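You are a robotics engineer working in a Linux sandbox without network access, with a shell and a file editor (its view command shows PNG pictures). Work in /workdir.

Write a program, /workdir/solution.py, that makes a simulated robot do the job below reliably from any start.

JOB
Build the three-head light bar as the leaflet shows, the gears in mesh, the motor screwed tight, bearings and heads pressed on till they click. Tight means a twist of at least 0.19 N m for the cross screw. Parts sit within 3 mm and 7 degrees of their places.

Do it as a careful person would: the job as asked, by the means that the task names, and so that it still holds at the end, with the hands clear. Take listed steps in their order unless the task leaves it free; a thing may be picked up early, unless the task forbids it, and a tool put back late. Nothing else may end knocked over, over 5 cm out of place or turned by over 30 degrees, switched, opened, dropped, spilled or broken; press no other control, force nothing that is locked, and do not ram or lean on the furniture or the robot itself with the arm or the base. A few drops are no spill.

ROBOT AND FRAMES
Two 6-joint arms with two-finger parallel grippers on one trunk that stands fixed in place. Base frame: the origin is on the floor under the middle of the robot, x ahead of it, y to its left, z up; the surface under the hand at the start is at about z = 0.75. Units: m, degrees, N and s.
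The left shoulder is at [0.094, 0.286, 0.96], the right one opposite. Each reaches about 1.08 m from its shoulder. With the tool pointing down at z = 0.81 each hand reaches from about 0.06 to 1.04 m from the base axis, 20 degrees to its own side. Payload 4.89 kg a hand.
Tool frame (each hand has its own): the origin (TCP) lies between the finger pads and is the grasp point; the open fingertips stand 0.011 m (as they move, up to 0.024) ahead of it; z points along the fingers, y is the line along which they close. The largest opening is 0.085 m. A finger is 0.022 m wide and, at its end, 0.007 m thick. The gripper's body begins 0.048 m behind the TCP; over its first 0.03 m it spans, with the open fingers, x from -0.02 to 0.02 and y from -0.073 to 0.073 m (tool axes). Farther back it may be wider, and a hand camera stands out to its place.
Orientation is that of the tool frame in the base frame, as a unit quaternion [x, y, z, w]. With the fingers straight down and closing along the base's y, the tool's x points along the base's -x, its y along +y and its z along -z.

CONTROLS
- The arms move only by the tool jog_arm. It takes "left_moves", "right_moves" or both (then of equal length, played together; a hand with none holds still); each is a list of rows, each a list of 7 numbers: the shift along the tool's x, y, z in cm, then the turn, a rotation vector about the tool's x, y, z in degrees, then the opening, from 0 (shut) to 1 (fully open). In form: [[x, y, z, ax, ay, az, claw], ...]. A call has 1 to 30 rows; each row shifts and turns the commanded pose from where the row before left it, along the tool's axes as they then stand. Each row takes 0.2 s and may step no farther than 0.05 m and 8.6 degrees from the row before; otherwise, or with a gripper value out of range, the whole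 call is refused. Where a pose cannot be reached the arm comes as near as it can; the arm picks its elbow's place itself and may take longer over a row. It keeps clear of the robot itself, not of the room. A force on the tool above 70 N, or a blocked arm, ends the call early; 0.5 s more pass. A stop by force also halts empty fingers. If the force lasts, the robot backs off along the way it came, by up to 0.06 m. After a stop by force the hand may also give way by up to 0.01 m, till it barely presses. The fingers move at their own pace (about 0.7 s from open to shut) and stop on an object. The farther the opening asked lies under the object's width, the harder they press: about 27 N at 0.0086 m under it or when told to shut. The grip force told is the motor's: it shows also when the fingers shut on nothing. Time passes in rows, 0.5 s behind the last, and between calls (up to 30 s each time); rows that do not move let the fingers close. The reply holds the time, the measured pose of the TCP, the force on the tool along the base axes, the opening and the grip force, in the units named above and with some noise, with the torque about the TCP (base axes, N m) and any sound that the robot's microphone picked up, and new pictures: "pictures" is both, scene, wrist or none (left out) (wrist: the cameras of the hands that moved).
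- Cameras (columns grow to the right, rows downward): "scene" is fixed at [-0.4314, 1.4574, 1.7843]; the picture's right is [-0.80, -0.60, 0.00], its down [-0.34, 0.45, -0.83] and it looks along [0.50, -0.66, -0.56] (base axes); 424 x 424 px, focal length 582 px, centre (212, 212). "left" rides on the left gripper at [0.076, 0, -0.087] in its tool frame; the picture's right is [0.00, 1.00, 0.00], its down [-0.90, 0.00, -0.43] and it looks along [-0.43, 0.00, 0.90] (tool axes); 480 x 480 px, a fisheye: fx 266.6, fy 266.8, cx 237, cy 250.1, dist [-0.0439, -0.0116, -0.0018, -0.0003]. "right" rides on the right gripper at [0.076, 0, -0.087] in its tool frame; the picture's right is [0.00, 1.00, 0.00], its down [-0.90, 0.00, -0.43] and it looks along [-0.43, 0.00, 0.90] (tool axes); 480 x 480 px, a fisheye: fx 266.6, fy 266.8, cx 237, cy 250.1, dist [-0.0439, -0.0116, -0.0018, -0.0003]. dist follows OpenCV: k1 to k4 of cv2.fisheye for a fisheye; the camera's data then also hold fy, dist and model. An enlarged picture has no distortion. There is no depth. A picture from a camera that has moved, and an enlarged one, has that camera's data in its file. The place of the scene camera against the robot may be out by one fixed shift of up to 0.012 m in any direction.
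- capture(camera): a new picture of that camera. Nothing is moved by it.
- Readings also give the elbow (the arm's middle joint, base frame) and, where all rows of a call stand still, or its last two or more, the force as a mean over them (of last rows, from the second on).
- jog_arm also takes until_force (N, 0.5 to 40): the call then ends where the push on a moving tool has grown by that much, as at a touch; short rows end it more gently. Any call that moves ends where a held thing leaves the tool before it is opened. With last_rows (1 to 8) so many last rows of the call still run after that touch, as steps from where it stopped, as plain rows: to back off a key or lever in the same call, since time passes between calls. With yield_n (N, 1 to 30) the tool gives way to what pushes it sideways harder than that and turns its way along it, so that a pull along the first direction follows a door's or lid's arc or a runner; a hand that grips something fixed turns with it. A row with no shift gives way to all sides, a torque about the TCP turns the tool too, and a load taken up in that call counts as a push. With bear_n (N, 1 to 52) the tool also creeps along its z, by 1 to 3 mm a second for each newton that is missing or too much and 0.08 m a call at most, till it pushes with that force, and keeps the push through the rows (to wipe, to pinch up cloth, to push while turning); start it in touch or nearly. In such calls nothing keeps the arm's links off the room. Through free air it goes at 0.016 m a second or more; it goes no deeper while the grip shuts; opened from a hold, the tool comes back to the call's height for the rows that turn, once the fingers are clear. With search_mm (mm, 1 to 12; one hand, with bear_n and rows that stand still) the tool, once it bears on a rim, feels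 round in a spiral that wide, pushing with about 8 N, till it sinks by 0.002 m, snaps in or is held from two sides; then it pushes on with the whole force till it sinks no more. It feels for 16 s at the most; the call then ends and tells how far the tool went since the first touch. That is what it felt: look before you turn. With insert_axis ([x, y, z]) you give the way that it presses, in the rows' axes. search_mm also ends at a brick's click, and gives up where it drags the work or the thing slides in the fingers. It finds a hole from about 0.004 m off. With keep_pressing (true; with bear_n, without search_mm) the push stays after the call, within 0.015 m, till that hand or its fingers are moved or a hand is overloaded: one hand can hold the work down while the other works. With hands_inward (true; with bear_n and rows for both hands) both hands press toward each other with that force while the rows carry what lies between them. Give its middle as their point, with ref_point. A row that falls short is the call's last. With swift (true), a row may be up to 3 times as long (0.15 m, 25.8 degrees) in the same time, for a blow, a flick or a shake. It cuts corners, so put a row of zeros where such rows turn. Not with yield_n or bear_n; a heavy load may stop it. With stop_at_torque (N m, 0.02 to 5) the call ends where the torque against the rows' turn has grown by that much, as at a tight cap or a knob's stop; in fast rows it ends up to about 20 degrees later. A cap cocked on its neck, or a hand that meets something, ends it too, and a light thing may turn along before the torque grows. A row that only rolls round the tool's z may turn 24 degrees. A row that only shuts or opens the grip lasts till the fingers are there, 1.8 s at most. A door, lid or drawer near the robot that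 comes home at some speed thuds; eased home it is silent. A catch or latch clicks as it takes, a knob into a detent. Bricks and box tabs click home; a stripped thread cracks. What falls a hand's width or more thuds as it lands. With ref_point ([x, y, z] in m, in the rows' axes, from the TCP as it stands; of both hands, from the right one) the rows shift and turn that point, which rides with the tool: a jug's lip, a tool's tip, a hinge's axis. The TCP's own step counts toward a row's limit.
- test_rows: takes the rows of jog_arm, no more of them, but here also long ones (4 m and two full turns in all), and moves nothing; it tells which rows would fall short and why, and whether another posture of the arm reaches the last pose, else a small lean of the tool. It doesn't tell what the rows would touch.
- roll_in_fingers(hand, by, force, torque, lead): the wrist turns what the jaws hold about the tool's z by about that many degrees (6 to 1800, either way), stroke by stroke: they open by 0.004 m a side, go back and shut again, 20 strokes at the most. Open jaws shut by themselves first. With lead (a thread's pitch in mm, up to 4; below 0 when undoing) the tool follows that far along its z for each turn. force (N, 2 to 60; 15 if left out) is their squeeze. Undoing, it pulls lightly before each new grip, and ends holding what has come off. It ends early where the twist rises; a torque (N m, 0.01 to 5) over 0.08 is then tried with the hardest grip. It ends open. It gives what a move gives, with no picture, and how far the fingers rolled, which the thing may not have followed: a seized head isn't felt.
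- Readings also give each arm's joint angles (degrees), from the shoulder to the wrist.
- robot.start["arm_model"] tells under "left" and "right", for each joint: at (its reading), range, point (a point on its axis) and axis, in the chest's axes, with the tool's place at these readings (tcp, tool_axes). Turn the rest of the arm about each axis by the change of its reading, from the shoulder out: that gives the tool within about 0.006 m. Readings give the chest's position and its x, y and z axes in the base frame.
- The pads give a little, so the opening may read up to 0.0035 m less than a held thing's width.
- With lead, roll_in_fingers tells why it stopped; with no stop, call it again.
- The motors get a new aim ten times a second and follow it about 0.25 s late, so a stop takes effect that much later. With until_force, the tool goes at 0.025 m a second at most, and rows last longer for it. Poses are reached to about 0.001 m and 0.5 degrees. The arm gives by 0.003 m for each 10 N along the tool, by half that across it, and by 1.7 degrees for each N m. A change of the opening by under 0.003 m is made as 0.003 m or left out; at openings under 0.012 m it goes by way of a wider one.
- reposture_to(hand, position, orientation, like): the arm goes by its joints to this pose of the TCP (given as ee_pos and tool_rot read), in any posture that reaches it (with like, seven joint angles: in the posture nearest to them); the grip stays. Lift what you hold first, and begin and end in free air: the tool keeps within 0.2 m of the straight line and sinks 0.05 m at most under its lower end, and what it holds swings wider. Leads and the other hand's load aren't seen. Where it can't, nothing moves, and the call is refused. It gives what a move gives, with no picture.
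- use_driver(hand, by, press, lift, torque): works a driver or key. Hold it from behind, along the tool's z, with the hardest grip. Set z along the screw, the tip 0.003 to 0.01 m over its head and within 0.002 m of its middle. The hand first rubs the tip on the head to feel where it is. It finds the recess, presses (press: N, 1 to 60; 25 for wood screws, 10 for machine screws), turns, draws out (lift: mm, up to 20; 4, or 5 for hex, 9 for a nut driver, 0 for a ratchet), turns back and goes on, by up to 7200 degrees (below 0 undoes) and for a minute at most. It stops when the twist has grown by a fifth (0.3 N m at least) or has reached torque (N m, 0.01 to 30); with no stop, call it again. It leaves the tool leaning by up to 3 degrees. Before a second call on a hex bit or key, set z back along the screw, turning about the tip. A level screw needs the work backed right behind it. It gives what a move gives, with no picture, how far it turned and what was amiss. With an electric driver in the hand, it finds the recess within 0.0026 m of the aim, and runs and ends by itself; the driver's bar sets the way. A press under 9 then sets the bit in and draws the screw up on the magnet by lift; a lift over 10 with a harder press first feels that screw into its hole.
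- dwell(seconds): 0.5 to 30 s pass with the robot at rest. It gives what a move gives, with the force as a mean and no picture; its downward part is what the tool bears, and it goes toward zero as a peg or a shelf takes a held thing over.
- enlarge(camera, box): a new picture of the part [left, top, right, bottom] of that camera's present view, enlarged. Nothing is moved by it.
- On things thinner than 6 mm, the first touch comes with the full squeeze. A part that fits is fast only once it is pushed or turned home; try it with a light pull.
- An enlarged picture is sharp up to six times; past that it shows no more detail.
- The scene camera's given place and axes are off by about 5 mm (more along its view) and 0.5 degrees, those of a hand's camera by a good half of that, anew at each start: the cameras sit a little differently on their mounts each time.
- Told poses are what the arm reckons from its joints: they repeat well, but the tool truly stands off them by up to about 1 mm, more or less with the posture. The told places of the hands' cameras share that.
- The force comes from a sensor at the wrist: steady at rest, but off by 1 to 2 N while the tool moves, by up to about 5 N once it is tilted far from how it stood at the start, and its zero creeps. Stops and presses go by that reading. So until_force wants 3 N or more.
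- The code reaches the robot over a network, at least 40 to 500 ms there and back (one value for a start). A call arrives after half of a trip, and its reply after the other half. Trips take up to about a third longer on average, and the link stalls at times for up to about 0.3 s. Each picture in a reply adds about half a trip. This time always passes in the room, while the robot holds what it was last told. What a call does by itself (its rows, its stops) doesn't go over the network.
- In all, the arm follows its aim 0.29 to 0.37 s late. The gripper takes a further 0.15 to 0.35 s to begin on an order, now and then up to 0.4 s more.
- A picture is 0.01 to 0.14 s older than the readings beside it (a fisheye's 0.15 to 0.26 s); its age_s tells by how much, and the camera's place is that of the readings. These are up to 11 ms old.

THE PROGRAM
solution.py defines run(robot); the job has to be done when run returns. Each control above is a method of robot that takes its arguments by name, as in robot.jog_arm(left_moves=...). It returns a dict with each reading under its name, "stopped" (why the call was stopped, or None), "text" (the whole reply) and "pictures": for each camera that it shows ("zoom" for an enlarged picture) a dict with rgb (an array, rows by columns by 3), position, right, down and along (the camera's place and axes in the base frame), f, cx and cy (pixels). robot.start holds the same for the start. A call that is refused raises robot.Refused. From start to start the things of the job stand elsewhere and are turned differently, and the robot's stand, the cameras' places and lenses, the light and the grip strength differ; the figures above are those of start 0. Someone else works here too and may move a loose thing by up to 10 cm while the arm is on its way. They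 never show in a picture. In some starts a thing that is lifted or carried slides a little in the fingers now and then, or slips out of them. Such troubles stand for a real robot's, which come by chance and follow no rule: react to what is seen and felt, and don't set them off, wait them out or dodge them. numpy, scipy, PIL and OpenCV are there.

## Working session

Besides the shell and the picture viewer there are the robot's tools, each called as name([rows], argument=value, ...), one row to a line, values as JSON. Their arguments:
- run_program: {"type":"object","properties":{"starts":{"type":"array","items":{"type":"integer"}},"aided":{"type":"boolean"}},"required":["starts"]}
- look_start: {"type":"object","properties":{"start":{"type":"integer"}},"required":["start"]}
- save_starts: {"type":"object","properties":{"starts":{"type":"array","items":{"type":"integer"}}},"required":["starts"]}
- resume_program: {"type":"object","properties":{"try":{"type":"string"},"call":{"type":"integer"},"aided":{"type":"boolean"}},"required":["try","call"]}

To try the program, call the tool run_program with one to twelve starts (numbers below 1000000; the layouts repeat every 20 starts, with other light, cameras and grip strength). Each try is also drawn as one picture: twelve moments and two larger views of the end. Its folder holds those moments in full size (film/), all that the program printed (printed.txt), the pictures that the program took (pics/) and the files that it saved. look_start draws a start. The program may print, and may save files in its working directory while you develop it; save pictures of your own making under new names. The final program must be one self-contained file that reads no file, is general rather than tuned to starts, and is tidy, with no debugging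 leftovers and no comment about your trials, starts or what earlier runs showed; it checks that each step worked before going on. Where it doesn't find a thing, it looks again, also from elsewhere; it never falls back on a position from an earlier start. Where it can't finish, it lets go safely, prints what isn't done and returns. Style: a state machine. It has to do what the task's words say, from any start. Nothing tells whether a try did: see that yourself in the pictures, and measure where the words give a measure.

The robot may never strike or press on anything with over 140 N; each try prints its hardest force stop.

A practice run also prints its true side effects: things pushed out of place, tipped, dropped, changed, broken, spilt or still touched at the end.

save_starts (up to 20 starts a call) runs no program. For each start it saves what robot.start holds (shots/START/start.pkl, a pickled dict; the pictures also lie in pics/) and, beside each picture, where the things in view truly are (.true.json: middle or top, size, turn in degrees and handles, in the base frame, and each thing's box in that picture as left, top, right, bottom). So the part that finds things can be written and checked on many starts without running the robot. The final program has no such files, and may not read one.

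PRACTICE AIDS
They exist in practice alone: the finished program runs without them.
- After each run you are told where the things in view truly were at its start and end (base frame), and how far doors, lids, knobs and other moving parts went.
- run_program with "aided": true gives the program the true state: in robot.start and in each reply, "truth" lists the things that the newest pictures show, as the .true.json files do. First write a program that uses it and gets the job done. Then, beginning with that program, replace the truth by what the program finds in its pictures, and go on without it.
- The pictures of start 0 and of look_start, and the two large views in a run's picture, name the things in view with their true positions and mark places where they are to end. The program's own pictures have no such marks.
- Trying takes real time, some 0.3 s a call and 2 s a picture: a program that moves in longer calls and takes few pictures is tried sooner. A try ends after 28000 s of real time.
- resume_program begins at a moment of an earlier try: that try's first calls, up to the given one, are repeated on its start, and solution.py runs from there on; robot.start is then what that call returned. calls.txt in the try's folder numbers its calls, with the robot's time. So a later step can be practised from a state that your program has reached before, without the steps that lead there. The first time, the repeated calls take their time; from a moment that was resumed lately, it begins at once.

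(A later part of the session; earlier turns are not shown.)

```bash
cd /workdir && sed -n 520,580p src/70_job.py; cat src/60_plan.py
```

```text
        look_at_load(arm)
        look_at_support(arm, holder, STAND.height * UP, 0.07)
        arm.settle(over_hole(4 * MM, turn))
        arm.feel(over_hole(-STAND.height, turn), 5)
        for angle in range(0, 360, 60):
            if arm.frame[2, 3] > over_hole(-0.03, turn)[2, 3]:
                aside = 4 * MM * pose(yaw=angle)[:3, 0]
                arm.follow([over_hole(6 * MM, turn), shifted(over_hole(6 * MM, turn), aside)], stride=0.01, rest=3)
                arm.feel(shifted(over_hole(-STAND.height, turn), aside), 5)
        if arm.frame[2, 3] > over_hole(-0.03, turn)[2, 3]:
            raise Trouble("the driver does not go into its stand")
        arm.load.frame = over_hole(DRIVER_TIP[2] - STAND.height, turn) @ arm.held
        bench.loose.append(arm.load)
        self.let_go(0.075)
        if self.step.state is State.STOW:
            return self.step_done()
        self.setbacks += 1
        return State.CHOOSE

    # -- when something went wrong, and the end

    def recover(self):
        """Draws the hand back. What it still holds is tried again, then put down; else the bench is surveyed anew."""
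        arm = self.arm
        arm.anchor()
        if arm.load and arm.width < 0.5 * self.grasp.width:
            arm.load = None
        if arm.load is None and arm.opening == 0:
            arm.set_opening(arm.width + 0.012)
        if arm.frame[2, 3] < BENCH_Z + 0.28:
            arm.follow([shifted(arm.aim, 0.04 * (UP if arm.load else arm.aim[:3, 2]))], stride=0.01, rest=2)
        if not self.steps:
            return State.FINISH
        if arm.load is None:
            self.near_place |= self.calibrated and self.step.kind is not driver and apart(arm.frame, self.site) < 0.06
            return State.SURVEY
        self.retries += 1
        if arm.load.kind is driver:
            return State.CHOOSE if self.retries % 3 else State.SURVEY
        return State.ALIGN if self.retries < 2 and self.grasp.rest is None else State.SET_DOWN

    def finish(self):
        """Puts away what is still held, at the worst on whatever is under it, and takes the hands away."""
        for self.arm in [arm for arm in self.arms if arm.load]:
            try:
                self.stow() if self.arm.load.kind is driver else self.set_down()
            except (Trouble, self.robot.Refused):
                self.arm.feel(shifted(self.arm.aim, (BENCH_Z - self.arm.aim[2, 3]) * UP), 4)
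                self.let_go(0.07)
        self.use(None)
        return None


def run(robot):
    Job(robot).run()


# ---------------------------------------------------------------------------------------------
# The leaflet's steps, and how each thing is handled (sizes in mm)
# ---------------------------------------------------------------------------------------------

@dataclass
class Handling:
    width: float            # where it is gripped, across its y axis
    tip_z: float            # of the fingertips over its foot
    waist: float            # height of the middle of what is gripped
    hover: tuple            # where it waits, from its place, while both are looked at
    entry: float            # how far over its place it meets what takes it
    proud: float = 0        # how far over its place it is let go
    press: float = 0        # the opening with which the fingertips press it home, if they do
    offset: float = 0       # of the grip along its x axis
    pitch: float = 0        # of the hand, degrees

    def grip(self):
        """The hand's frame in the thing's frame."""
        frame = pose((self.offset * MM, 0, 0), pitch=self.pitch)
        return shifted(frame, (self.tip_z * MM - carry(frame, hand_hull(self.width)[0])[:, 2].min()) * UP)


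HANDLING = {
    bearing: Handling(26, 3, 6, (0, 0, 20), 4, proud=1.5, press=13),
    spindle: Handling(21, 30, 42, (0, 0, 28), 10),
    idler: Handling(21, 8.8, 4, (0, 0, 64), 22),
    sleeve: Handling(16, 6, 19, (0, 0, 48), 31),
    motor: Handling(42, 23, 33, (0, 0, 30), 9),
    screw: Handling(11, 6.8, 15.5, (0, 0, 38), 13.5, proud=6.5),
    head: Handling(46, 19, 26, (0, 0, 36), 10, proud=4.5, press=36),
    block: Handling(20, 15.5, 18, (0, 24, 45), 27, proud=10.5, press=12, offset=38, pitch=15),
    driver: Handling(27, 145, 162, (0, 0, 43), 66),
}
SCREW_RUN = 1700        # degrees that a screw turns at the least before its head comes down
STROKE = 270            # degrees, a whole number of the cross's quarter turns
TIGHT = 0.27            # N m, with a margin over the 0.19 that is asked
DRIVER_TIP = 5 * MM * UP


class State(Enum):
    SURVEY = auto()
    CALIBRATE = auto()
    SEARCH = auto()
    INSPECT = auto()
    CHOOSE = auto()
    FETCH = auto()
    SET_DOWN = auto()
    ALIGN = auto()
    SEAT = auto()
    PRESS = auto()
    CHECK = auto()
    DRIVE = auto()
    TIGHTEN = auto()
    STOW = auto()
    RECOVER = auto()
    FINISH = auto()


@dataclass(eq=False)
class Step:
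    text: str
    kind: Kind
    state: State            # what follows once the thing is in the hand
    place: np.ndarray       # of the thing, in the chassis' frame
    yaws: tuple             # of the hand in the chassis' frame that leave room and a good view


def leaflet_steps():
    """The gears' yaws put a tooth against a gap all along the train."""
    def parts(kind, places, yaws=(90, -90)):
        return [Step(f"{kind.name} {number}", kind, State.ALIGN, pose(np.multiply(place[:3], MM), place[3]), yaws)
                for number, place in enumerate(places, 1)]

    screws = parts(screw, [(x, y, 49.9, 0) for x, y in POSTS])
    drives = [Step(f"{step.text} tight", driver, State.DRIVE, step.place, (0,)) for step in screws]
    return [*parts(bearing, [(x, 0, 33, 0) for x in SEATS_X]),
            *parts(spindle, [(x, 0, 35, 0) for x in SEATS_X]),
            *parts(idler, [(x, 0, 45, 10) for x in IDLERS_X], (0, 180)),
            *parts(sleeve, [(x, y, 33, 0) for x, y in POSTS]),
            *parts(motor, [(MOTOR_X, 0, 45, 0)], (0,)),
            *screws, *drives, Step("driver back in its stand", driver, State.STOW, pose(), ()),
            *parts(head, [(x, 0, 95, 0) for x in SEATS_X]),
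            *parts(block, [(x, 0, 7, -90 * np.sign(x)) for x in ENDS_X])]


# ---------------------------------------------------------------------------------------------
# Choosing grips, places and ways
# ---------------------------------------------------------------------------------------------

@dataclass
class Grasp:
    arm: Arm
    thing: Thing
    frame: np.ndarray       # of the hand
    width: float
    rest: np.ndarray        # how the thing is to be put down on the bench; None if it is to be built in
    slack: float = 0        # between each open finger and the thing
    merit: float = 0


def turns(kind, gripped=False):
    """The turns of a thing that make no difference to its place, or to a grip on it."""
    period = kind.period if kind.period >= 60 or (kind.period and not gripped) else 10
    return [pose(yaw=yaw) for yaw in np.arange(0, 359, period)]


def lying(shape, spot, rest):
    """The frame of a shape that lies on a spot, turned like the rest."""
    frame = shifted(rest, spot - carry(rest, shape.middle))
    return shifted(frame, (spot[2] - carry(frame, shape.corners)[:, 2].min()) * UP)


def look_pose(frame, thing):
    """The hand drawn back from a grip far enough to see the thing."""
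    rise = max(thing.top + 0.055, BENCH_Z + 0.115) - frame[2, 3]
    return frame @ pose(rise * UP)


def best_grasp(bench, arm, thing, grasps):
    """The one with most room for the open hand; among equals the one least turned and tilted."""
    obstacles = bench.obstacles(but=thing)
    obstacles = obstacles[(np.abs(obstacles - thing.middle).max(1) < 0.2) | (obstacles[:, 2] > BENCH_Z + 0.05)]
    possible = []
    for grasp in grasps:
        frame = grasp.frame
        if arm.posture(frame) and arm.posture(look_pose(frame, thing)) and arm.posture(shifted(frame, 0.1 * UP)):
            merit = grasp.merit - abs(arm.turn_to(frame)) / 150 - tilt_of(frame) / 20
            for slack in (6 * MM, 4.5 * MM, 3 * MM):
                room = min(slack, arm.clearance(frame, grasp.width + 2 * slack, obstacles))
                if room > 1 * MM:
                    possible.append(replace(grasp, slack=slack, merit=merit + room / MM))
                if room == slack or room < -3 * MM:
                    break
    return max(possible, key=lambda grasp: grasp.merit, default=None)


def final_grasp(bench, arm, thing):
    """A grip from which the thing can be built in."""
    handling = HANDLING[thing.kind]
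    return best_grasp(bench, arm, thing, [Grasp(arm, thing, thing.frame @ turn @ handling.grip(), handling.width * MM, None)
                                          for turn in turns(thing.kind, True) if tilt_of(thing.frame) < 35])


def passing_grasp(bench, arm, thing):
    """A grip, leaning if need be, that serves to put a standing thing where it is easier to take."""
    handling = HANDLING[thing.kind]
    grips = [(replace(handling, tip_z=tip_z, offset=0, pitch=pitch).grip(), merit) for pitch in (0, -15, 15, -25, 25)
             for tip_z, merit in ((handling.tip_z, 0), (thing.shape.height / MM - 8, -4))]
    return best_grasp(bench, arm, thing, [
        Grasp(arm, thing, thing.frame @ turn @ grip, handling.width * MM, np.eye(4), merit=merit)
        for turn in turns(thing.kind, True) for grip, merit in grips if tilt_of(thing.frame) < 35])


def height_of_hand(frame, opening):
    """Of its lowest corner."""
    return carry(frame, hand_hull(round(opening / MM))[0])[:, 2].min()


def pinch(arm, thing, tips, rest):
    """The grip with the fingertips at about that frame, centred on what lies between the pads; or None."""
    local = carry(inverse(tips) @ thing.frame, thing.shape.points)
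    across = local[(np.abs(local[:, 0]) < 11 * MM) & (local[:, 2] > 0), 1]
    if len(across) == 0 or (width := np.ptp(across)) > WIDEST - 0.015:
        return None
    frame = tips @ pose((0, across.min() + width / 2, finger_reach(width)))
    return Grasp(arm, thing, frame, width, rest) if height_of_hand(frame, width) > thing.floor + 0.8 * MM else None


def tippings(thing):
    """The ways to tip a fallen thing into a handier rest, about an axis along which the fingers can close.
    Each is (yaw of the hand, rest, rank of that rest)."""
    rests = [[pose(pitch=pitch, roll=roll) @ turn for turn in turns(thing.kind, True)]
             for pitch, roll in ((0, 0), *thing.kind.rests)]
    now = np.argmax([max(rest[2, :3] @ thing.frame[2, :3] for rest in alike) for alike in rests])
    for rank, alike in enumerate(rests[:now]):
        for rest in alike if rank else alike[:1]:
            rising = thing.frame[:3, :3] @ rest[2, :3]
            axis = np.abs(unit(np.cross(UP, rising)) @ thing.frame[:3, :3])
            if rising[2] > -0.7 and (axis.max() > 0.98 if thing.kind.period == 180 else axis[2] < 0.08):
                yield np.degrees(np.arctan2(rising[1], rising[0])), rest, rank


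def tipping_grasp(bench, arm, thing):
    """A leaning grip on a fallen thing, from which the hand tips it up by leaning the other way."""
    waist, grasps = carry(thing.frame, HANDLING[thing.kind].waist * MM * UP), []
    if waist[2] < thing.floor + 4 * MM:
        waist = 2 * thing.middle - waist
    for (yaw, rest, rank), lean, facing in itertools.product(tippings(thing), range(30, 66, 5), (0, 180)):
        choices = []
        for depth, aside in ((18, 0), (12, 0), (8, 0), (8, 3), (6, 4.5), (4.5, 6.5), (3, 8)):
            if grasp := pinch(arm, thing, pose(waist, yaw, lean) @ pose((-aside * MM, 0, -depth * MM), facing), rest):
                put = lying(thing.shape, np.zeros(3), rest) @ inverse(thing.frame) @ grasp.frame
                gap = min(height_of_hand(put, grasp.width) / MM, 4)
                grasp.merit = gap / 2 + depth / 4 - (tilt_of(put) + max(tilt_of(put), lean)) / 20 - 5 * rank
                choices += [grasp] if gap > -12 else []
        grasps += sorted(choices, key=lambda grasp: grasp.merit)[-1:]
    return best_grasp(bench, arm, thing, grasps)


def shifting_grasp(bench, arm, thing):
    """A grip from above, along or across a thing, that only serves to lay it elsewhere."""
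    tips = np.r_[thing.middle[:2], max(thing.floor + 2.5 * MM, thing.top - 0.03)]
    yaws = [np.degrees(np.arctan2(y, x)) for x, y, z in thing.frame[:3, ::2].T if abs(z) < 0.8]
    grasps = [pinch(arm, thing, pose(tips, yaws[-1] + turn) @ pose((aside * MM, 0, rise * MM)), thing.frame)
              for rise in (0, 7) for aside in (0, -7, 7) for turn in range(0, 360, 90)]
    return best_grasp(bench, arm, thing, [grasp for grasp in grasps if grasp])


def can_build(bench, arm, step):
    """Whether the arm reaches a step's place and some way over it."""
    site = bench.work.frame @ step.place
    over = site[:3, 3] + (HANDLING[step.kind].grip()[2, 3] + 0.075) * UP
    return arm.posture(pose(over, arm.bearing_to(site))) is not None


def placing_turn(bench, arm, step):
    """Of the turns that make no difference to the held thing at its place, the one that suits the hand."""
    obstacles, choices = bench.obstacles(), []
    for turn in turns(step.kind):
        on_work = step.place @ turn @ inverse(arm.held)
        askew = min(abs(wrap(yaw_of(on_work) - yaw)) for yaw in step.yaws)
        frame = bench.work.frame @ on_work
        if arm.posture(frame) and arm.posture(shifted(frame, 0.06 * UP)):
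            room = arm.clearance(shifted(frame, 0.012 * UP), arm.width + 0.01, obstacles) if askew < 30 else 0
            choices.append((min(room / MM, 4) - askew / 8 - abs(arm.turn_to(frame)) / 150, turn))
    if not choices:
        raise Trouble("its place is out of reach")
    return max(choices, key=lambda choice: choice[0])[1]


def resting_pose(bench, arm, builder, rest):
    """The hand's frame that puts the held thing in that rest on a free spot, where the builder can take it."""
    obstacles, thing = bench.obstacles(), arm.load
    spots = level_grid(bench.low + 0.07, bench.high - 0.07, 0.025).reshape(-1, 3)
    free = cKDTree(obstacles[:, :2]).query(spots[:, :2])[0] - thing.shape.reach
    off_range = np.abs(np.linalg.norm((spots - builder.base)[:, :2], axis=1) - 0.55) - 0.22
    costs = np.linalg.norm(spots - arm.frame[:3, 3], axis=1) + 10 * np.maximum(0.05 - free, 0) + 10 * np.maximum(off_range, 0)
    costs += 100 * (free < 0.01)
    take = final_grasp if tilt_of(rest) < 35 else tipping_grasp
    for _ in range(20):
        spot = spots[costs.argmin()]
        costs += 0.3 * (np.linalg.norm(spots - spot, axis=1) < 0.06)
        frames = [lying(thing.shape, spot, pose(yaw=yaw) @ rest) @ inverse(arm.held) for yaw in range(0, 360, 30)]
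        frames = [shifted(frame, max(BENCH_Z + 2.5 * MM - height_of_hand(frame, arm.width), 0) * UP) for frame in frames]
        frames = [frame for frame in frames if arm.posture(frame) and arm.posture(shifted(frame, 0.1 * UP))
                  and arm.posture(frame @ pose(0.07 * UP))]
        for frame in sorted(frames, key=lambda frame: abs(arm.turn_to(frame))):
            if (arm.clearance(frame, arm.width + 0.012, obstacles) > 6 * MM
                    and take(bench, builder, Thing(thing.kind, frame @ arm.held))):
                return frame
    raise Trouble("there is no free spot on the bench")


def route(bench, arm, goal):
    """Frames that lead straight up, across over all that stands on the bench, and straight down."""
    if arm.posture(goal, 174) is None:
        raise Trouble(f"the {arm.side} arm does not reach")
    start, turn = arm.aim, arm.turn_to(goal)
    obstacles = bench.obstacles()
    obstacles = obstacles[obstacles[:, 2] > BENCH_Z + 0.06]
    floor = BENCH_Z + (0.09 if bench.all(stand) else 0.23)
    leans = [Rotation.from_matrix((pose(yaw=-yaw_of(end)) @ end)[:3, :3]).as_rotvec() for end in (start, goal)]
    innermost = min(0.34, arm.range_to(start), arm.range_to(goal))
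    body = hand_hull(round(arm.width / MM))[0]
    if arm.load:
        body = np.vstack([body, carry(arm.held, [(0, 0, 0), *arm.load.shape.corners])])

    def lifted(frame, at_end):
        """The frame raised till it is clear, or None."""
        lowest = carry(frame, body)[:, 2].min()
        needed = floor
        if arm.load and not at_end:
            below = np.linalg.norm((obstacles - (frame @ arm.held)[:3, 3])[:, :2], axis=1) < arm.load.shape.radius + 0.03
            needed = obstacles[below, 2].max(initial=floor - 0.02) + 0.02
        frame = shifted(frame, max(needed - lowest, 0) * UP)
        while arm.posture(frame, 180):
            if at_end or arm.clearance(frame, max(arm.width, arm.opening), obstacles) > 0.025:
                return frame
            frame = shifted(frame, 0.01 * UP)
        return None

    frames = []
    for share in np.linspace(0, 1, 2 + int(max(apart(start, goal) / 0.04, abs(turn) / 8, 7 * length(leans[1] - leans[0])))):
        spot = start[:3, 3] + share * (goal - start)[:3, 3]
        frame = pose(spot, yaw_of(start) + share * turn) @ nudged(np.eye(4), np.r_[0, 0, 0, leans[0] + share * (leans[1] - leans[0])])
        outward = unit((spot - arm.base) * (1, 1, 0))
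        frame = shifted(frame, max(innermost - arm.range_to(frame), 0) * outward)
        tries = (lifted(shifted(frame, aside * outward), share in (0, 1)) for aside in (0, 0.03, -0.03, 0.07, -0.07, -0.12, -0.2))
        frames.append(next((frame for frame in tries if frame is not None), None))
    if any(frame is None for frame in frames):
        raise Trouble(f"the {arm.side} arm finds no way")
    heights = ndimage.maximum_filter1d([frame[2, 3] for frame in frames], 3)
    heights = np.minimum(np.maximum.accumulate(heights), np.maximum.accumulate(heights[::-1])[::-1])
    for frame, height in zip(frames, heights):
        frame[2, 3] = height
    return [frames[0], *frames, frames[-1], goal]
```

```bash
cd /workdir && cat src/50_arm.py src/30_fit.py
```

```text
# ---------------------------------------------------------------------------------------------
# One arm with its gripper and camera
# ---------------------------------------------------------------------------------------------

FLIP = np.diag([-1.0, 1.0, -1.0])       # between the tool's axes and the hand frame's
CAMERA_AT = np.array([-0.0764, 0.0, 0.087])
WIDEST = 0.085
CALL_ROWS = 30
LINK_RADIUS = 0.055


@lru_cache(maxsize=None)
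def hand_hull(opening_mm):
    """The corners of the hand and the planes round each of its pieces, left open toward the wrist
    so that they also hold the way by which the hand comes."""
    shape = hand_shape(opening_mm * MM)
    pieces = [np.unique(ConvexHull(solid).equations.round(6), axis=0) for solid in shape.solids]
    return shape.corners, [planes[planes[:, 2] < 0.9] for planes in pieces]


class Arm:
    def __init__(self, robot, side):
        self.robot, self.side = robot, side
        self.clicks = 0
        self.read(robot.start)
        self.aim = self.frame.copy()
        self.opening = min(self.width, WIDEST)
        self.load = None                    # the thing in the fingers
        self.held = np.eye(4)               # its frame in the hand frame
        self.lens = robot.start["pictures"][side]
        self.mount = inverse(self.frame) @ View.told_frame(self.lens)
        self.mount_error = np.eye(4)
        model = robot.start["arm_model"][side]
        points, across = np.array(model["point"]), np.array(model["axis"][1])
        links = np.diff(points[[1, 3, 4]], axis=0)
        self.base = robot.start["chest position"] + points[0]
        self.span = np.linalg.norm(links - np.outer(links @ across, across), axis=1).sum()
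        self.side_offset = (points[6] - points[0]) @ across
        self.wrist_link = abs((points[6] - points[5]) @ model["axis"][5])
        self.hand_length = abs((points[5] - model["tcp"]) @ model["axis"][6])

    def read(self, reply):
        self.frame = pose(reply[self.side + "_ee_pos"])
        self.frame[:3, :3] = Rotation.from_quat(reply[self.side + "_tool_rot"]).as_matrix() @ FLIP
        self.force = np.array(reply.get(self.side + "_mean force", reply[self.side + "_wrist_force"]))
        self.torque = np.array(reply[self.side + "_ft_torque"])
        self.width = reply[self.side + "_grip_width"]
        self.clicks += "snap" in str(reply.get("heard"))
        return reply

    # -- reach and room

    def range_to(self, frame):
        return length(frame[:2, 3] - self.base[:2])

    def bearing_to(self, frame):
        return float(np.degrees(np.arctan2(*(frame[:3, 3] - self.base)[1::-1])))

    def heading_to(self, frame):
        """The turn of the arm's first joint that puts the hand at a frame."""
        wrist = frame @ pose(self.hand_length * UP)
        return self.bearing_to(wrist) - np.degrees(np.arcsin(self.side_offset / max(self.range_to(wrist), 0.2)))

    def posture(self, frame, most_roll=165):
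        """The hand's yaw as the joints count it and the line from elbow to wrist; None if out of reach."""
        wrist = carry(frame, self.hand_length * UP) - self.base
        other_base = min(length((point - self.base * (1, -1, 1))[:2]) for point in (frame[:3, 3], self.base + wrist))
        if min(self.range_to(frame), length(wrist[:2])) < 0.21 or other_base < 0.33:
            return None
        heading = self.heading_to(frame)
        across = pose(yaw=heading)[:3, 1]
        outward = unit(np.cross(across, frame[:3, 2]))
        corner = wrist - self.wrist_link * outward
        forearm = corner - self.side_offset * across
        roll = np.degrees(np.arctan2(-outward @ frame[:3, 1], outward @ frame[:3, 0]))
        if not 0.165 < length(forearm) < self.span - 0.006 or abs(roll) > most_roll:
            return None
        rise = np.sqrt(self.span ** 2 - length(forearm) ** 2) / 2
        elbow = forearm / 2 + rise * unit(np.cross(forearm, across))
        yaw = heading + roll + wrap(yaw_of(frame) - heading - roll)
        return yaw, self.base + np.array([elbow, forearm, corner, wrist])

    def turn_to(self, frame):
        """How far the hand has to turn on its way to a frame within reach."""
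        here, heading = self.posture(self.aim, 180), self.heading_to(self.aim)
        return self.posture(frame, 180)[0] - (here[0] if here else heading + wrap(yaw_of(self.aim) - heading))

    def clearance(self, frame, opening, obstacles):
        """The least distance of hand and forearm from the obstacles and the bench; -1 if out of reach."""
        posture = self.posture(frame, 180)
        if posture is None:
            return -1.0
        corners, pieces = hand_hull(round(opening / MM))
        local = carry(inverse(frame), obstacles)
        local = local[(np.abs(local[:, :2]).max(1) < 0.13) & (local[:, 2] > -0.06)]
        gaps = [(local @ planes[:, :3].T + planes[:, 3]).max(1) for planes in pieces]
        tall = obstacles[obstacles[:, 2] > posture[1][:, 2].min() - 2 * LINK_RADIUS]
        for start, end in zip(posture[1], posture[1][1:]):
            along = np.clip((tall - start) @ (end - start) / length(end - start) ** 2, 0, 1)
            gaps.append(np.linalg.norm(tall - start - np.outer(along, end - start), axis=1) - LINK_RADIUS)
        gaps += [3 * (carry(frame, corners)[:, 2] - BENCH_Z), posture[1][:, 2] - LINK_RADIUS - BENCH_Z]
        return float(np.concatenate(gaps).min())

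    # -- moving

    def marks(self, frames, stride):
        """Poses that lead from the present aim through the frames, no farther apart than the stride."""
        marks = [self.aim]
        for end in frames:
            start = marks[-1]
            move = np.r_[end[:3, 3] - start[:3, 3], Rotation.from_matrix(end[:3, :3] @ start[:3, :3].T).as_rotvec()]
            count = int(np.ceil(max(length(move[:3]) / stride, np.degrees(length(move[3:])) / 8.4, 1)))
            marks += [nudged(start, move * k / count) for k in range(1, count + 1)]
        return marks[1:]

    def jog(self, marks, pivot=(0, 0, 0), **options):
        """One call that goes through the marks. Returns why it was stopped, if it was."""
        rows = []
        for start, end in zip([self.aim, *marks], marks):
            step = inverse(start @ pose(pivot)) @ end @ pose(pivot)
            turn = Rotation.from_matrix(step[:3, :3]).as_rotvec(degrees=True)
            rows.append(np.r_[100 * FLIP @ step[:3, 3], FLIP @ turn, self.opening / WIDEST].round(6).tolist())
        call = {self.side + "_moves": rows, **({"ref_point": (FLIP @ pivot).tolist()} if any(pivot) else {})}
        stopped = self.read(self.robot.jog_arm(**call, **options))["stopped"]
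        self.aim = marks[-1]
        if not stopped and not options and differ(self.frame, self.aim) > 0.025:
            stopped = "it fell short"
        if stopped or options:
            self.anchor()
        return stopped

    def anchor(self):
        """Takes the aim from the readings, allowing for how far the arm gives under its load."""
        self.aim = shifted(self.frame, -self.force * (0.15, 0.15, 0.3) * MM * (length(self.force) > 3))

    def follow(self, frames, stride=0.045, rest=0):
        """Moves through the frames in free air, and stays for some rows at the last."""
        marks = self.marks([*frames, *[frames[-1]] * rest], stride)
        while marks:
            stopped = self.jog(marks[:CALL_ROWS])
            if not stopped:
                marks = marks[CALL_ROWS:]
            elif self.load is None and "held thing" in stopped:      # a part that the fingertips pressed
                marks = self.marks(marks[np.argmin([differ(mark, self.frame) for mark in marks]):], stride)
            else:
                raise Trouble(f"the {self.side} arm stopped: {stopped}")
        if rest:
            self.aim = self.frame.copy()

    def settle(self, frame):
        """Goes to a frame nearby and corrects what the readings say is missing."""
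        for _ in range(3):
            self.follow([frame], stride=0.02, rest=3)
            if apart(self.frame, frame) < 0.35 * MM:
                break

    def feel(self, frame, force):
        """Goes slowly toward a frame. Tells whether a touch ended the move."""
        stopped = self.jog(self.marks([frame], max(2 * MM, length(frame[:3, 3] - self.aim[:3, 3]) / 25)),
                           until_force=force)
        if stopped and "as much as was asked" not in stopped:
            raise Trouble(f"the {self.side} arm stopped: {stopped}")
        return bool(stopped)

    def bear(self, force, **options):
        self.jog([self.aim] * 4, bear_n=force, **options)

    def roll(self, start, angles, pivot, **options):
        """Turns from a frame about a line along the fingers, one row for each angle."""
        return self.jog([start @ pose(pivot, angle) @ pose(-pivot) for angle in angles], pivot, **options)

    def twist(self, degrees, pivot, force):
        """Turns a little while pushing, and reads the torque at rest."""
        self.roll(self.aim, [degrees] * 3, pivot, bear_n=force)
        return self.torque[2]

    def set_opening(self, opening):
        self.opening = float(min(opening, WIDEST))
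        self.follow([self.aim] * 3)
        self.anchor()

    # -- looking

    def _view(self, picture):
        camera = View.told_frame(picture)
        camera[:3, 3] = carry(self.frame, CAMERA_AT)
        return View(picture, camera @ self.mount_error).without(hand_shape(self.width).at(self.frame)[:-2])

    def wide_view(self):
        view = self._view(self.robot.capture(camera=self.side)["pictures"][self.side])
        return view.without(self.load.shape.at(self.frame @ self.held)) if self.load else view

    def close_view(self, points, margin):
        """An enlarged picture that shows the points with a margin round them."""
        camera = View(self.lens, self.frame @ self.mount @ self.mount_error)
        points = np.atleast_2d(points)
        pixels = camera.project(points)
        extra = margin * camera.pixels_per_metre(points.mean(0))
        low = np.clip(pixels.min(0) - extra, (95, 45), (355, 400))
        high = np.clip(pixels.max(0) + extra, low + 30, (385, 430))
        reply = self.robot.enlarge(camera=self.side, box=[int(round(v)) for v in (*low, *high)])
        return self._view(reply["pictures"]["zoom"])


# ---------------------------------------------------------------------------------------------
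# Fitting a shape to the edges in pictures
# ---------------------------------------------------------------------------------------------

@dataclass
class Edges:
    points: np.ndarray      # on the shape, in its own frame
    pixels: np.ndarray
    normals: np.ndarray     # outward, in the picture
    cues: np.ndarray


def loop_edges(view, frame, loop, spacing):
    """Evenly spaced points round a closed loop, with their pixels and outward normals."""
    flat = np.clip(view.project(carry(frame, loop)), -4000, 4000)
    steps = np.roll(flat, -1, 0) - flat
    sizes = np.linalg.norm(steps, axis=1) + 1e-9
    ends = np.cumsum(sizes)
    count = int(np.clip(ends[-1] / spacing, 12, 1500))
    along = (np.arange(count) + 0.5) * ends[-1] / count
    side = np.searchsorted(ends, along)
    share = 1 - (ends[side] - along) / sizes[side]
    points = loop[side] + (np.roll(loop, -1, 0) - loop)[side] * share[:, None]
    sense = np.sign(np.sum(flat[:, 0] * steps[:, 1] - flat[:, 1] * steps[:, 0]))
    normals = sense * steps[side][:, ::-1] * (1, -1) / sizes[side, None]
    return points, view.project(carry(frame, points)), normals


def expected_edges(view, shape, frame, spacing=4.0):
    """The edges of a shape that should show in a view."""
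    solids = shape.at(frame)
    blank = np.zeros_like(view.hidden)
    hidden = cv2.dilate(view.hidden, np.ones((7, 7), np.uint8))
    hidden[:4] = hidden[-4:] = hidden[:, :4] = hidden[:, -4:] = 1
    loops = []
    if shape.outline is not None:
        body = view.fill(blank.copy(), solids)
        for own, placed in zip(shape.solids, solids):
            order = cv2.convexHull(view.project(placed).astype(np.float32), returnPoints=False)
            loops.append((Mark(own[order[:, 0]], shape.outline), body))
    eye = carry(inverse(frame), view.eye)
    covers = {}
    for mark in shape.marks:
        level = mark.loop[0, 2]
        if eye[2] - level > 0.2 * length(eye - mark.loop.mean(0)):
            if level not in covers:
                covers[level] = view.fill(blank.copy(), [carry(frame, np.maximum(own, (-1, -1, level)))
                                                         for own in shape.solids if own[:, 2].max() > level + 2.5 * MM])
            loops.append((mark, covers[level]))
    found = [(np.zeros((0, 3)), np.zeros((0, 2)), np.zeros((0, 2)), np.zeros((0, 3)))]
    for mark, cover in loops:
        points, pixels, normals = loop_edges(view, frame, mark.loop, spacing)
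        free = ((sample(hidden, pixels, cv2.INTER_NEAREST, 1) == 0)
                & (sample(cover, pixels + 2 * normals, cv2.INTER_NEAREST) == 0))
        if mark.side:
            free &= mark.side * (unit(points - mark.loop.mean(0)) * unit(eye - points)).sum(1) > 0.12
        found.append((points[free], pixels[free], normals[free], np.tile(mark.cue, (free.sum(), 1))))
    return Edges(*map(np.vstack, zip(*found)))


def contrast(step, cues):
    """How strongly colour steps (edge, place, channel) answer to their edges' cues."""
    wanted = np.einsum("epc,ec->ep", step, cues)
    return np.where(cues.any(1)[:, None], wanted, np.linalg.norm(step, axis=2))


def find_edges(image, edges, reach):
    """For each expected edge: how far out the picture's edge lies (pixels), and how strong it is."""
    reach = int(np.ceil(reach))
    offsets = np.arange(-reach - 2, reach + 3)
    profile = sample(image, edges.pixels[:, None] + edges.normals[:, None] * offsets[None, :, None])
    strength = contrast(profile[:, :-2] - profile[:, 2:], edges.cues)
    before, here, after = strength[:, :-2], strength[:, 1:-1], strength[:, 2:]
    offsets = offsets[2:-2]
    peaks = np.where((here >= before) & (here > after), np.maximum(here, 0), 0)
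    best = np.arange(len(here)), (np.sqrt(peaks) * np.exp(-0.7 * (offsets / reach) ** 2)).argmax(1)
    bend = np.minimum(before[best] - 2 * here[best] + after[best], -1e-6)
    return offsets[best[1]] + np.clip((before[best] - after[best]) / (2 * bend), -0.5, 0.5), peaks[best]


def slide(views, shape, frame, ranges):
    """Slides a shape both ways along some vectors to where the pictures agree best.
    Returns (score, frame)."""
    spans = np.linalg.norm(ranges, axis=1) * views[0].pixels_per_metre(carry(frame, shape.middle))
    stride = max(spans.max() / (44 / len(spans)), 1.5)
    shares = np.meshgrid(*(np.linspace(-1, 1, 2 * int(np.ceil(span / stride)) + 1) for span in spans))
    moves = np.stack(shares, -1).reshape(-1, len(spans)) @ ranges
    scores = -np.linalg.norm(moves, axis=1) * MM
    for view in views:
        edges = expected_edges(view, shape, frame, spacing=7.0)
        if len(edges.points) >= 12:
            image = view.smooth(0.5 * stride)
            some = slice(None, None, 1 + len(edges.points) * len(moves) // 300000)
            pixels = view.project(carry(frame, edges.points[some])[:, None] + moves)
            across = stride * edges.normals[some, None]
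            step = sample(image, pixels - across) - sample(image, pixels + across)
            inside = np.abs(pixels - view.size / 2).max(2) < view.size / 2 - stride - 1
            scores += (np.clip(contrast(step, edges.cues[some]) / 40, 0, 1) * inside).mean(0)
    return float(scores.max()), shifted(frame, moves[scores.argmax()])


@dataclass
class Fit:
    frame: np.ndarray
    match: float            # share of the expected edges that the pictures show, in the worst direction
    step: np.ndarray        # the fitted numbers


def best_fit(fits):
    return max(fits, key=lambda fit: fit.match)


def fit_edges(views, shape, arrange, spread, reaches):
    """Robust least squares. arrange(step) gives the shape's frame and those of the cameras;
    spread says how far each number of the step is expected to stray from zero."""
    images = [view.smooth(1.0) for view in views]
    spread = np.asarray(spread, float)
    step = np.zeros(len(spread))

    def place(trial):
        frame, cameras = arrange(trial)
        for view, camera in zip(views, cameras):
            view.frame = camera
        return frame

    def observe(reach):
        frame, seen = place(step), []
        for view, image in zip(views, images):
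            edges = expected_edges(view, shape, frame)
            if len(edges.points):
                span = max(reach * view.pixels_per_metre(carry(frame, edges.points.mean(0))), 2.0)
                seen.append((view, edges, span, *find_edges(image, edges, span)))
        return seen

    def misses(trial, seen):
        frame = place(trial)
        return np.concatenate([((view.project(carry(frame, e.points)) - e.pixels) * e.normals).sum(1) - offset
                               for view, e, _, offset, _ in seen])

    for reach in reaches:
        seen = observe(reach)
        if not seen:
            return Fit(place(step), 0.0, step)
        trust = np.concatenate([np.clip((strength - 4) / 25, 0, 1) for *_, strength in seen])
        spans = np.concatenate([np.full(len(offset), span) for _, _, span, offset, _ in seen])
        miss = misses(step, seen)
        slopes = np.array([(misses(step + 1e-5 * axis, seen) - miss) / 1e-5 for axis in np.eye(len(step))]).T
        change = np.zeros(len(step))
        for width in (1.0, 0.5, 0.3, 0.25, 0.25):
            weight = 0.15 * trust / (1 + ((miss + slopes @ change) / (width * spans)) ** 2) ** 2
            normal = slopes.T @ (weight[:, None] * slopes) + np.diag(spread ** -2.0)
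            change = -np.linalg.solve(normal, slopes.T @ (weight * miss) + step / spread ** 2)
        step = step + change
    shown, expected = np.zeros((2, 2)), np.eye(2)
    for view, edges, span, *found in observe(0.6 * MM):
        uncued = find_edges(images[views.index(view)], replace(edges, cues=0 * edges.cues), span)
        hits = edges.normals[np.any([(np.abs(offset) < max(1.3, span / 2)) & (strength > least)
                                     for (offset, strength), least in ((found, 7), (uncued, 14))], axis=0)]
        shown, expected = shown + hits.T @ hits, expected + edges.normals.T @ edges.normals
    return Fit(place(step), float(np.linalg.eigvals(np.linalg.solve(expected, shown)).real.min()), step)


def fit_pose(views, shape, frame, shift_mm, turn_deg, reach=2 * MM, pivot=None):
    """Refines a shape's frame; shift_mm and turn_deg say how far off it may be along each axis."""
    pivot = shape.middle if pivot is None else pivot
    cameras = [view.frame for view in views]
    spread = np.r_[np.multiply(shift_mm, MM), np.radians(turn_deg)]
    reaches = [*np.geomspace(reach, 0.5 * MM, 4), 0.4 * MM]
    return fit_edges(views, shape, lambda step: (nudged(frame, step, pivot), cameras), spread, reaches)
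```

```bash
cd /workdir && cat src/10_geometry.py src/20_shapes.py
```

```text
"""Builds the three-head light bar in the order of the leaflet.

Frames: a pose is a 4x4 matrix. A part's frame has its origin in the middle of its foot and z up.
The "hand frame" is the tool frame turned half round its y axis, so that it lies along the base
axes when the fingers point straight down; the hand's camera then sits on its -x side.
"""
import copy
import itertools
from dataclasses import dataclass, field, replace
from enum import Enum, auto
from functools import cached_property, lru_cache

import cv2
import numpy as np
from scipy import ndimage
from scipy.spatial import ConvexHull, cKDTree
from scipy.spatial.transform import Rotation

MM = 1e-3
BENCH_Z = 0.75
UP = np.array([0.0, 0.0, 1.0])
LEVEL = np.eye(2, 3)


class Trouble(Exception):
    """A step did not go as planned."""


# ---------------------------------------------------------------------------------------------
# Geometry
# ---------------------------------------------------------------------------------------------

def pose(xyz=(0, 0, 0), yaw=0.0, pitch=0.0, roll=0.0):
    out = np.eye(4)
    out[:3, :3] = Rotation.from_euler("ZYX", [yaw, pitch, roll], degrees=True).as_matrix()
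    out[:3, 3] = xyz
    return out


def inverse(frame):
    out = np.eye(4)
    out[:3, :3] = frame[:3, :3].T
    out[:3, 3] = -frame[:3, :3].T @ frame[:3, 3]
    return out


def carry(frame, points):
    """Points given in a frame, as seen from outside it."""
    return np.asarray(points, float) @ frame[:3, :3].T + frame[:3, 3]


def shifted(frame, by):
    out = frame.copy()
    out[:3, 3] += by
    return out


def nudged(frame, step, pivot=(0, 0, 0)):
    """The frame turned by step[3:] (radians) about a point of its own and shifted by step[:3]."""
    out = np.eye(4)
    out[:3, :3] = Rotation.from_rotvec(step[3:]).as_matrix() @ frame[:3, :3]
    out[:3, 3] = carry(frame, pivot) + step[:3] - out[:3, :3] @ np.asarray(pivot, float)
    return out


def yaw_of(frame):
    """Heading in degrees, taken from the y axis so that a pitch leaves it unchanged."""
    return float(np.degrees(np.arctan2(-frame[0, 1], frame[1, 1])))


def tilt_of(frame):
    return float(np.degrees(np.arccos(np.clip(frame[2, 2], -1, 1))))


def wrap(angle, period=360.0):
    return (angle + period / 2) % period - period / 2


def length(vector):
    return float(np.linalg.norm(vector))


def unit(vectors):
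    return vectors / (np.linalg.norm(vectors, axis=-1, keepdims=True) + 1e-12)


def apart(a, b):
    """Level distance between the origins of two frames."""
    return length(a[:2, 3] - b[:2, 3])


def differ(a, b, lever=0.2):
    """Distance between two frames, a turn counting as its arc at the end of the lever."""
    return length(a[:3, 3] - b[:3, 3]) + lever * length(a[:3, :3] - b[:3, :3]) / np.sqrt(2)


class View:
    """A picture with its camera. The camera's frame has x to the right, y down and z ahead."""

    def __init__(self, picture, frame=None):
        self.picture = picture
        self.frame = self.told_frame(picture) if frame is None else frame
        self.focal = np.array([picture["f"], picture.get("fy", picture["f"])])
        self.centre = np.array([picture["cx"], picture["cy"]]) - 0.5
        self.dist = picture["dist"] if picture.get("model") == "fisheye" else None
        self.size = picture["rgb"].shape[0]
        self.hidden = np.zeros((self.size, self.size), np.uint8)

    @staticmethod
    def told_frame(picture):
        out = np.eye(4)
        axes = np.array([picture["right"], picture["down"], picture["along"]]).T
        out[:3, :3] = Rotation.from_matrix(axes).as_matrix()
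        out[:3, 3] = picture["position"]
        return out

    @property
    def eye(self):
        return self.frame[:3, 3]

    def smooth(self, sigma):
        return cv2.GaussianBlur(self.picture["rgb"].astype(np.float32), (0, 0), sigma)

    def _bend(self, angle):
        return 1 + np.polyval([*self.dist[::-1], 0], angle ** 2)

    def project(self, points):
        local = (points - self.eye) @ self.frame[:3, :3]
        if self.dist is None:
            flat = local[..., :2] / np.maximum(local[..., 2:], 5 * MM)
        else:
            off = np.linalg.norm(local[..., :2], axis=-1, keepdims=True) + 1e-12
            angle = np.minimum(np.arctan2(off, local[..., 2:]), 1.5)
            flat = local[..., :2] / off * angle * self._bend(angle)
        return flat * self.focal + self.centre

    def pixels_per_metre(self, point):
        return self.focal[0] / length(point - self.eye)

    def fill(self, mask, solids):
        """Paints convex solids, given by their corners, into a mask of the picture's size."""
        for corners in solids:
            hull = cv2.convexHull(np.clip(self.project(corners), -4000, 4000).astype(np.float32))
            cv2.fillConvexPoly(mask, np.round(hull * 16).astype(np.int32), 1, shift=4)
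        return mask

    def without(self, solids):
        """The same view, with what these solids cover left out."""
        view = copy.copy(self)
        view.hidden = self.fill(self.hidden.copy(), solids)
        return view


def sample(image, pixels, how=cv2.INTER_LINEAR, outside=0):
    """The image's values at an array of (column, row) places."""
    pixels = np.asarray(pixels, np.float32)
    if pixels.ndim == 2:
        return sample(image, pixels[None], how, outside)[0]
    return cv2.remap(image, pixels[..., 0], pixels[..., 1], how, borderValue=outside)


# ---------------------------------------------------------------------------------------------
# What the things look like: unions of convex solids, with marks on their faces (sizes in mm)
# ---------------------------------------------------------------------------------------------

# How the colour inside an edge differs from the colour outside it.
ANY = np.zeros(3)
BRIGHT = np.array([0.6, 0.5, 0.6])
DARK = -BRIGHT
RED = np.array([0.7, -0.6, -0.6])
YELLOW = np.array([1.0, 0.0, -1.0])
BLUE = np.array([-0.5, -0.7, 1.0])
NEAR, FAR = 1, -1


def ring(radius, z, at=(0, 0), count=48):
    angle = np.arange(count) * 2 * np.pi / count
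    return np.c_[at[0] + radius * np.cos(angle), at[1] + radius * np.sin(angle), np.full(count, z)] * MM


def turned(*profile, at=(0, 0), count=48):
    """A convex body of revolution from (radius, z) pairs."""
    return np.vstack([ring(radius, z, at, count) for radius, z in profile])


def mirrored(quarter, z):
    """An anticlockwise outline from its corners in the first quadrant, in short pieces since a
    fisheye bends long ones."""
    q = np.array(quarter, float)
    corners = np.vstack([q, q[::-1] * (-1, 1), -q, q[::-1] * (1, -1)])
    flat = np.vstack([np.linspace(a, b, 1 + int(length(b - a) / 50), endpoint=False)
                      for a, b in zip(corners, np.roll(corners, -1, 0))])
    return np.c_[flat, np.full(len(flat), z)] * MM


def prism(quarter, low, high):
    return np.vstack([mirrored(quarter, low), mirrored(quarter, high)])


def box(xs, ys, zs):
    return np.array(list(itertools.product(xs, ys, zs)), float) * MM


def teeth(count, root, tip, low, high):
    """Gear teeth, the first along x, with a ridge on top and below."""
    tooth = np.vstack([box([root - 0.3], (-2.35, 2.35), (low + 2, high - 2)),
                       box([tip], (-0.6, 0.6), (low + 2, high - 2)),
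                       box((root - 0.3, tip), [0], (low, high))])
    return [carry(pose(yaw=360 * k / count), tooth) for k in range(count)]


@dataclass
class Mark:
    """An anticlockwise level loop, seen from above: all of it, or only its NEAR or FAR side."""
    loop: np.ndarray
    cue: np.ndarray
    side: int = 0


@dataclass
class Shape:
    solids: list
    outline: object = None                      # colour cue of the outline; None leaves it unused
    marks: list = field(default_factory=list)

    def __post_init__(self):
        self.corners = np.vstack(self.solids)
        self.height = self.corners[:, 2].max()
        self.radius = np.linalg.norm(self.corners[:, :2], axis=1).max()
        self.middle = np.array([0, 0, (self.corners[:, 2].min() + self.height) / 2])
        self.reach = np.linalg.norm(self.corners - self.middle, axis=1).max()

    def at(self, frame):
        return [carry(frame, corners) for corners in self.solids]

    @cached_property
    def points(self):
        """Points some 3 mm apart all over its faces."""
        points = [self.corners]
        for solid in self.solids:
            for triangle in solid[ConvexHull(solid).simplices]:
                count = 1 + int(np.ptp(triangle, axis=0).max() / (3 * MM))
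                low, high = np.triu_indices(count + 1)
                points.append(np.c_[low, high - low, count - high] @ triangle / count)
        points = np.vstack(points)
        return points[np.unique(np.round(points / (3 * MM)) @ (1, 1e3, 1e6), return_index=True)[1]]


PLATE_Z = 33 * MM
SEATS_X = (-85.0, 18.0, 121.0)
IDLERS_X = (-33.5, 69.5)
MOTOR_X = -129.0
POSTS = ((MOTOR_X, -37.0), (MOTOR_X, 37.0))
ENDS_X = (-173.5, 173.5)
PINS = tuple(itertools.product(ENDS_X, (-30.0, 30.0)))

CHASSIS = Shape(
    [prism([(183.7, 52.2)], 0, 7), prism([(162.6, 50)], 7, 33), prism([(162.6, 52)], 7, 30)]
    + [turned((16.3, 33), (16.3, 37), at=(x, 0)) for x in SEATS_X]
    + [turned((8, 33), (8, 45), at=(x, 0)) for x in IDLERS_X]
    + [turned((4, 45), (4, 67), at=(x, 0)) for x in IDLERS_X]
    + [turned((4.2, 33), (4.2, 63.4), at=at) for at in POSTS]
    + [turned((3, 7), (3, 21.5), at=at) for at in PINS],
    marks=[Mark(mirrored([(162.6, 50)], 33), BRIGHT)]
    + [Mark(ring(16.25, 36.2, (x, 0)), ANY) for x in SEATS_X]
    + [Mark(ring(7.85, 45, (x, 0)), YELLOW) for x in IDLERS_X]
    + [Mark(ring(7.9, 33.3, (x, 0)), YELLOW, NEAR) for x in IDLERS_X]
    + [Mark(ring(2.75, 67, (x, 0)), BRIGHT) for x in IDLERS_X]
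    + [Mark(ring(2.75, 62.7, at), DARK) for at in POSTS])
BEARING = Shape(
    [turned((13, 0), (13, 11.4), (12.4, 12))],
    marks=[Mark(ring(10.75, 12.1), RED), Mark(ring(7.8, 12.1), -RED), Mark(ring(5.2, 11), DARK)])
SPINDLE = Shape(
    [turned((5, 0), (5, 10)), turned((25.2, 10), (25.2, 18)), turned((10.5, 18), (10.5, 59.3), (9.7, 60)),
     turned((7.9, 60), (7.9, 68.7), (6.5, 70))] + teeth(22, 25.2, 30.6, 10, 18), DARK)
IDLER = Shape(
    [turned((20.2, 0), (20.2, 8)), turned((10.3, 8), (10.3, 19.4), (9.7, 20))] + teeth(18, 20.2, 25.6, 0, 8),
    YELLOW, [Mark(ring(4.3, 20), DARK)])
SLEEVE = Shape([turned((8.05, 0), (8.05, 26.1), (7.45, 26.7))], ANY, [Mark(ring(4.55, 25.6), DARK)])
MOTOR = Shape(
    [prism([(21, 16), (16, 21)], 18.7, 45), prism([(21, 21.5), (9.1, 46.1)], 14.7, 18.7), turned((13, 0), (13, 14.7))],
    ANY, [Mark(ring(7.95, 45), DARK), Mark(ring(4.05, 45), BRIGHT)] + [Mark(ring(4.55, 18.7, (0, y)), ANY) for _, y in POSTS])
SCREW = Shape([turned((2.1, 0), (2.85, 1.2), (2.85, 14)), turned((5.35, 14), (5.35, 17.1), (4.4, 18.2))], ANY,
              [Mark(ring(4.4, 18.2), ANY), Mark(ring(2.9, 18.2), ANY), Mark(ring(5.35, 17.1), ANY, NEAR)])
HEAD = Shape(
    [turned((17, 0), (23, 6), (23, 38.8), (21.8, 40))], DARK,
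    [Mark(ring(19.4, 40), BRIGHT, NEAR), Mark(ring(19.0, 37.7), BRIGHT, FAR)]
    + [Mark(ring(23.1, z), DARK, NEAR) for z in (13, 18)] + [Mark(ring(23.3, z), BRIGHT, NEAR) for z in (11.1, 16.1)])
BLOCK = Shape([prism([(52, 8.1), (50.1, 10)], 0, 36)], ANY)
DRIVER = Shape(
    [turned((8, 91.8), (12.3, 95.8), (12.3, 99), (11, 113.4)),
     np.vstack([turned((11, 113.4), (11.7, 194), (10.5, 195.5)), turned((15.7, 142.5), (15.7, 182), count=6)])], BLUE)
STAND = Shape([prism([(35, 52.5)], 0, 70)], None, [Mark(mirrored([(35, 52.5)], 70), ANY), Mark(ring(5.2, 70), DARK)])
LONG_RACK = Shape([prism([(26, 102.5)], 0, 16)], RED)
SHORT_RACK = Shape([prism([(20, 45)], 0, 16)], RED)


def finger_reach(opening):
    """How far the fingertips stand ahead of the TCP."""
    return np.sqrt(0.0572 ** 2 - (opening / 2 - 0.0057) ** 2) - 0.0331


def hand_shape(opening):
    half, tip = opening / 2 / MM, -finger_reach(opening) / MM
    finger = [box((-11, 11), (half, half + 7), (tip, tip + 37.5)),
              box((-7.5, 7.5), (half + 7, half + 13), (tip + 6.5, tip + 43)),
              np.vstack([box((-14, 14), (half + 4, half + 31), [tip + 39]), box((-18, 18), (12, 68), (70, 88))])]
    return Shape(finger + [solid * (1, -1, 1) for solid in finger]
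                 + [np.vstack([box((-11, 11), (-40, 40), [48]), box((-20, 20), (-40, 40), (53, 100))]),
                    turned((39, 100), (43, 190), count=12),
                    box((30, 55), (-15, 15), (82, 130)), box((-97, -38), (-13, 13), (80, 130))])
```

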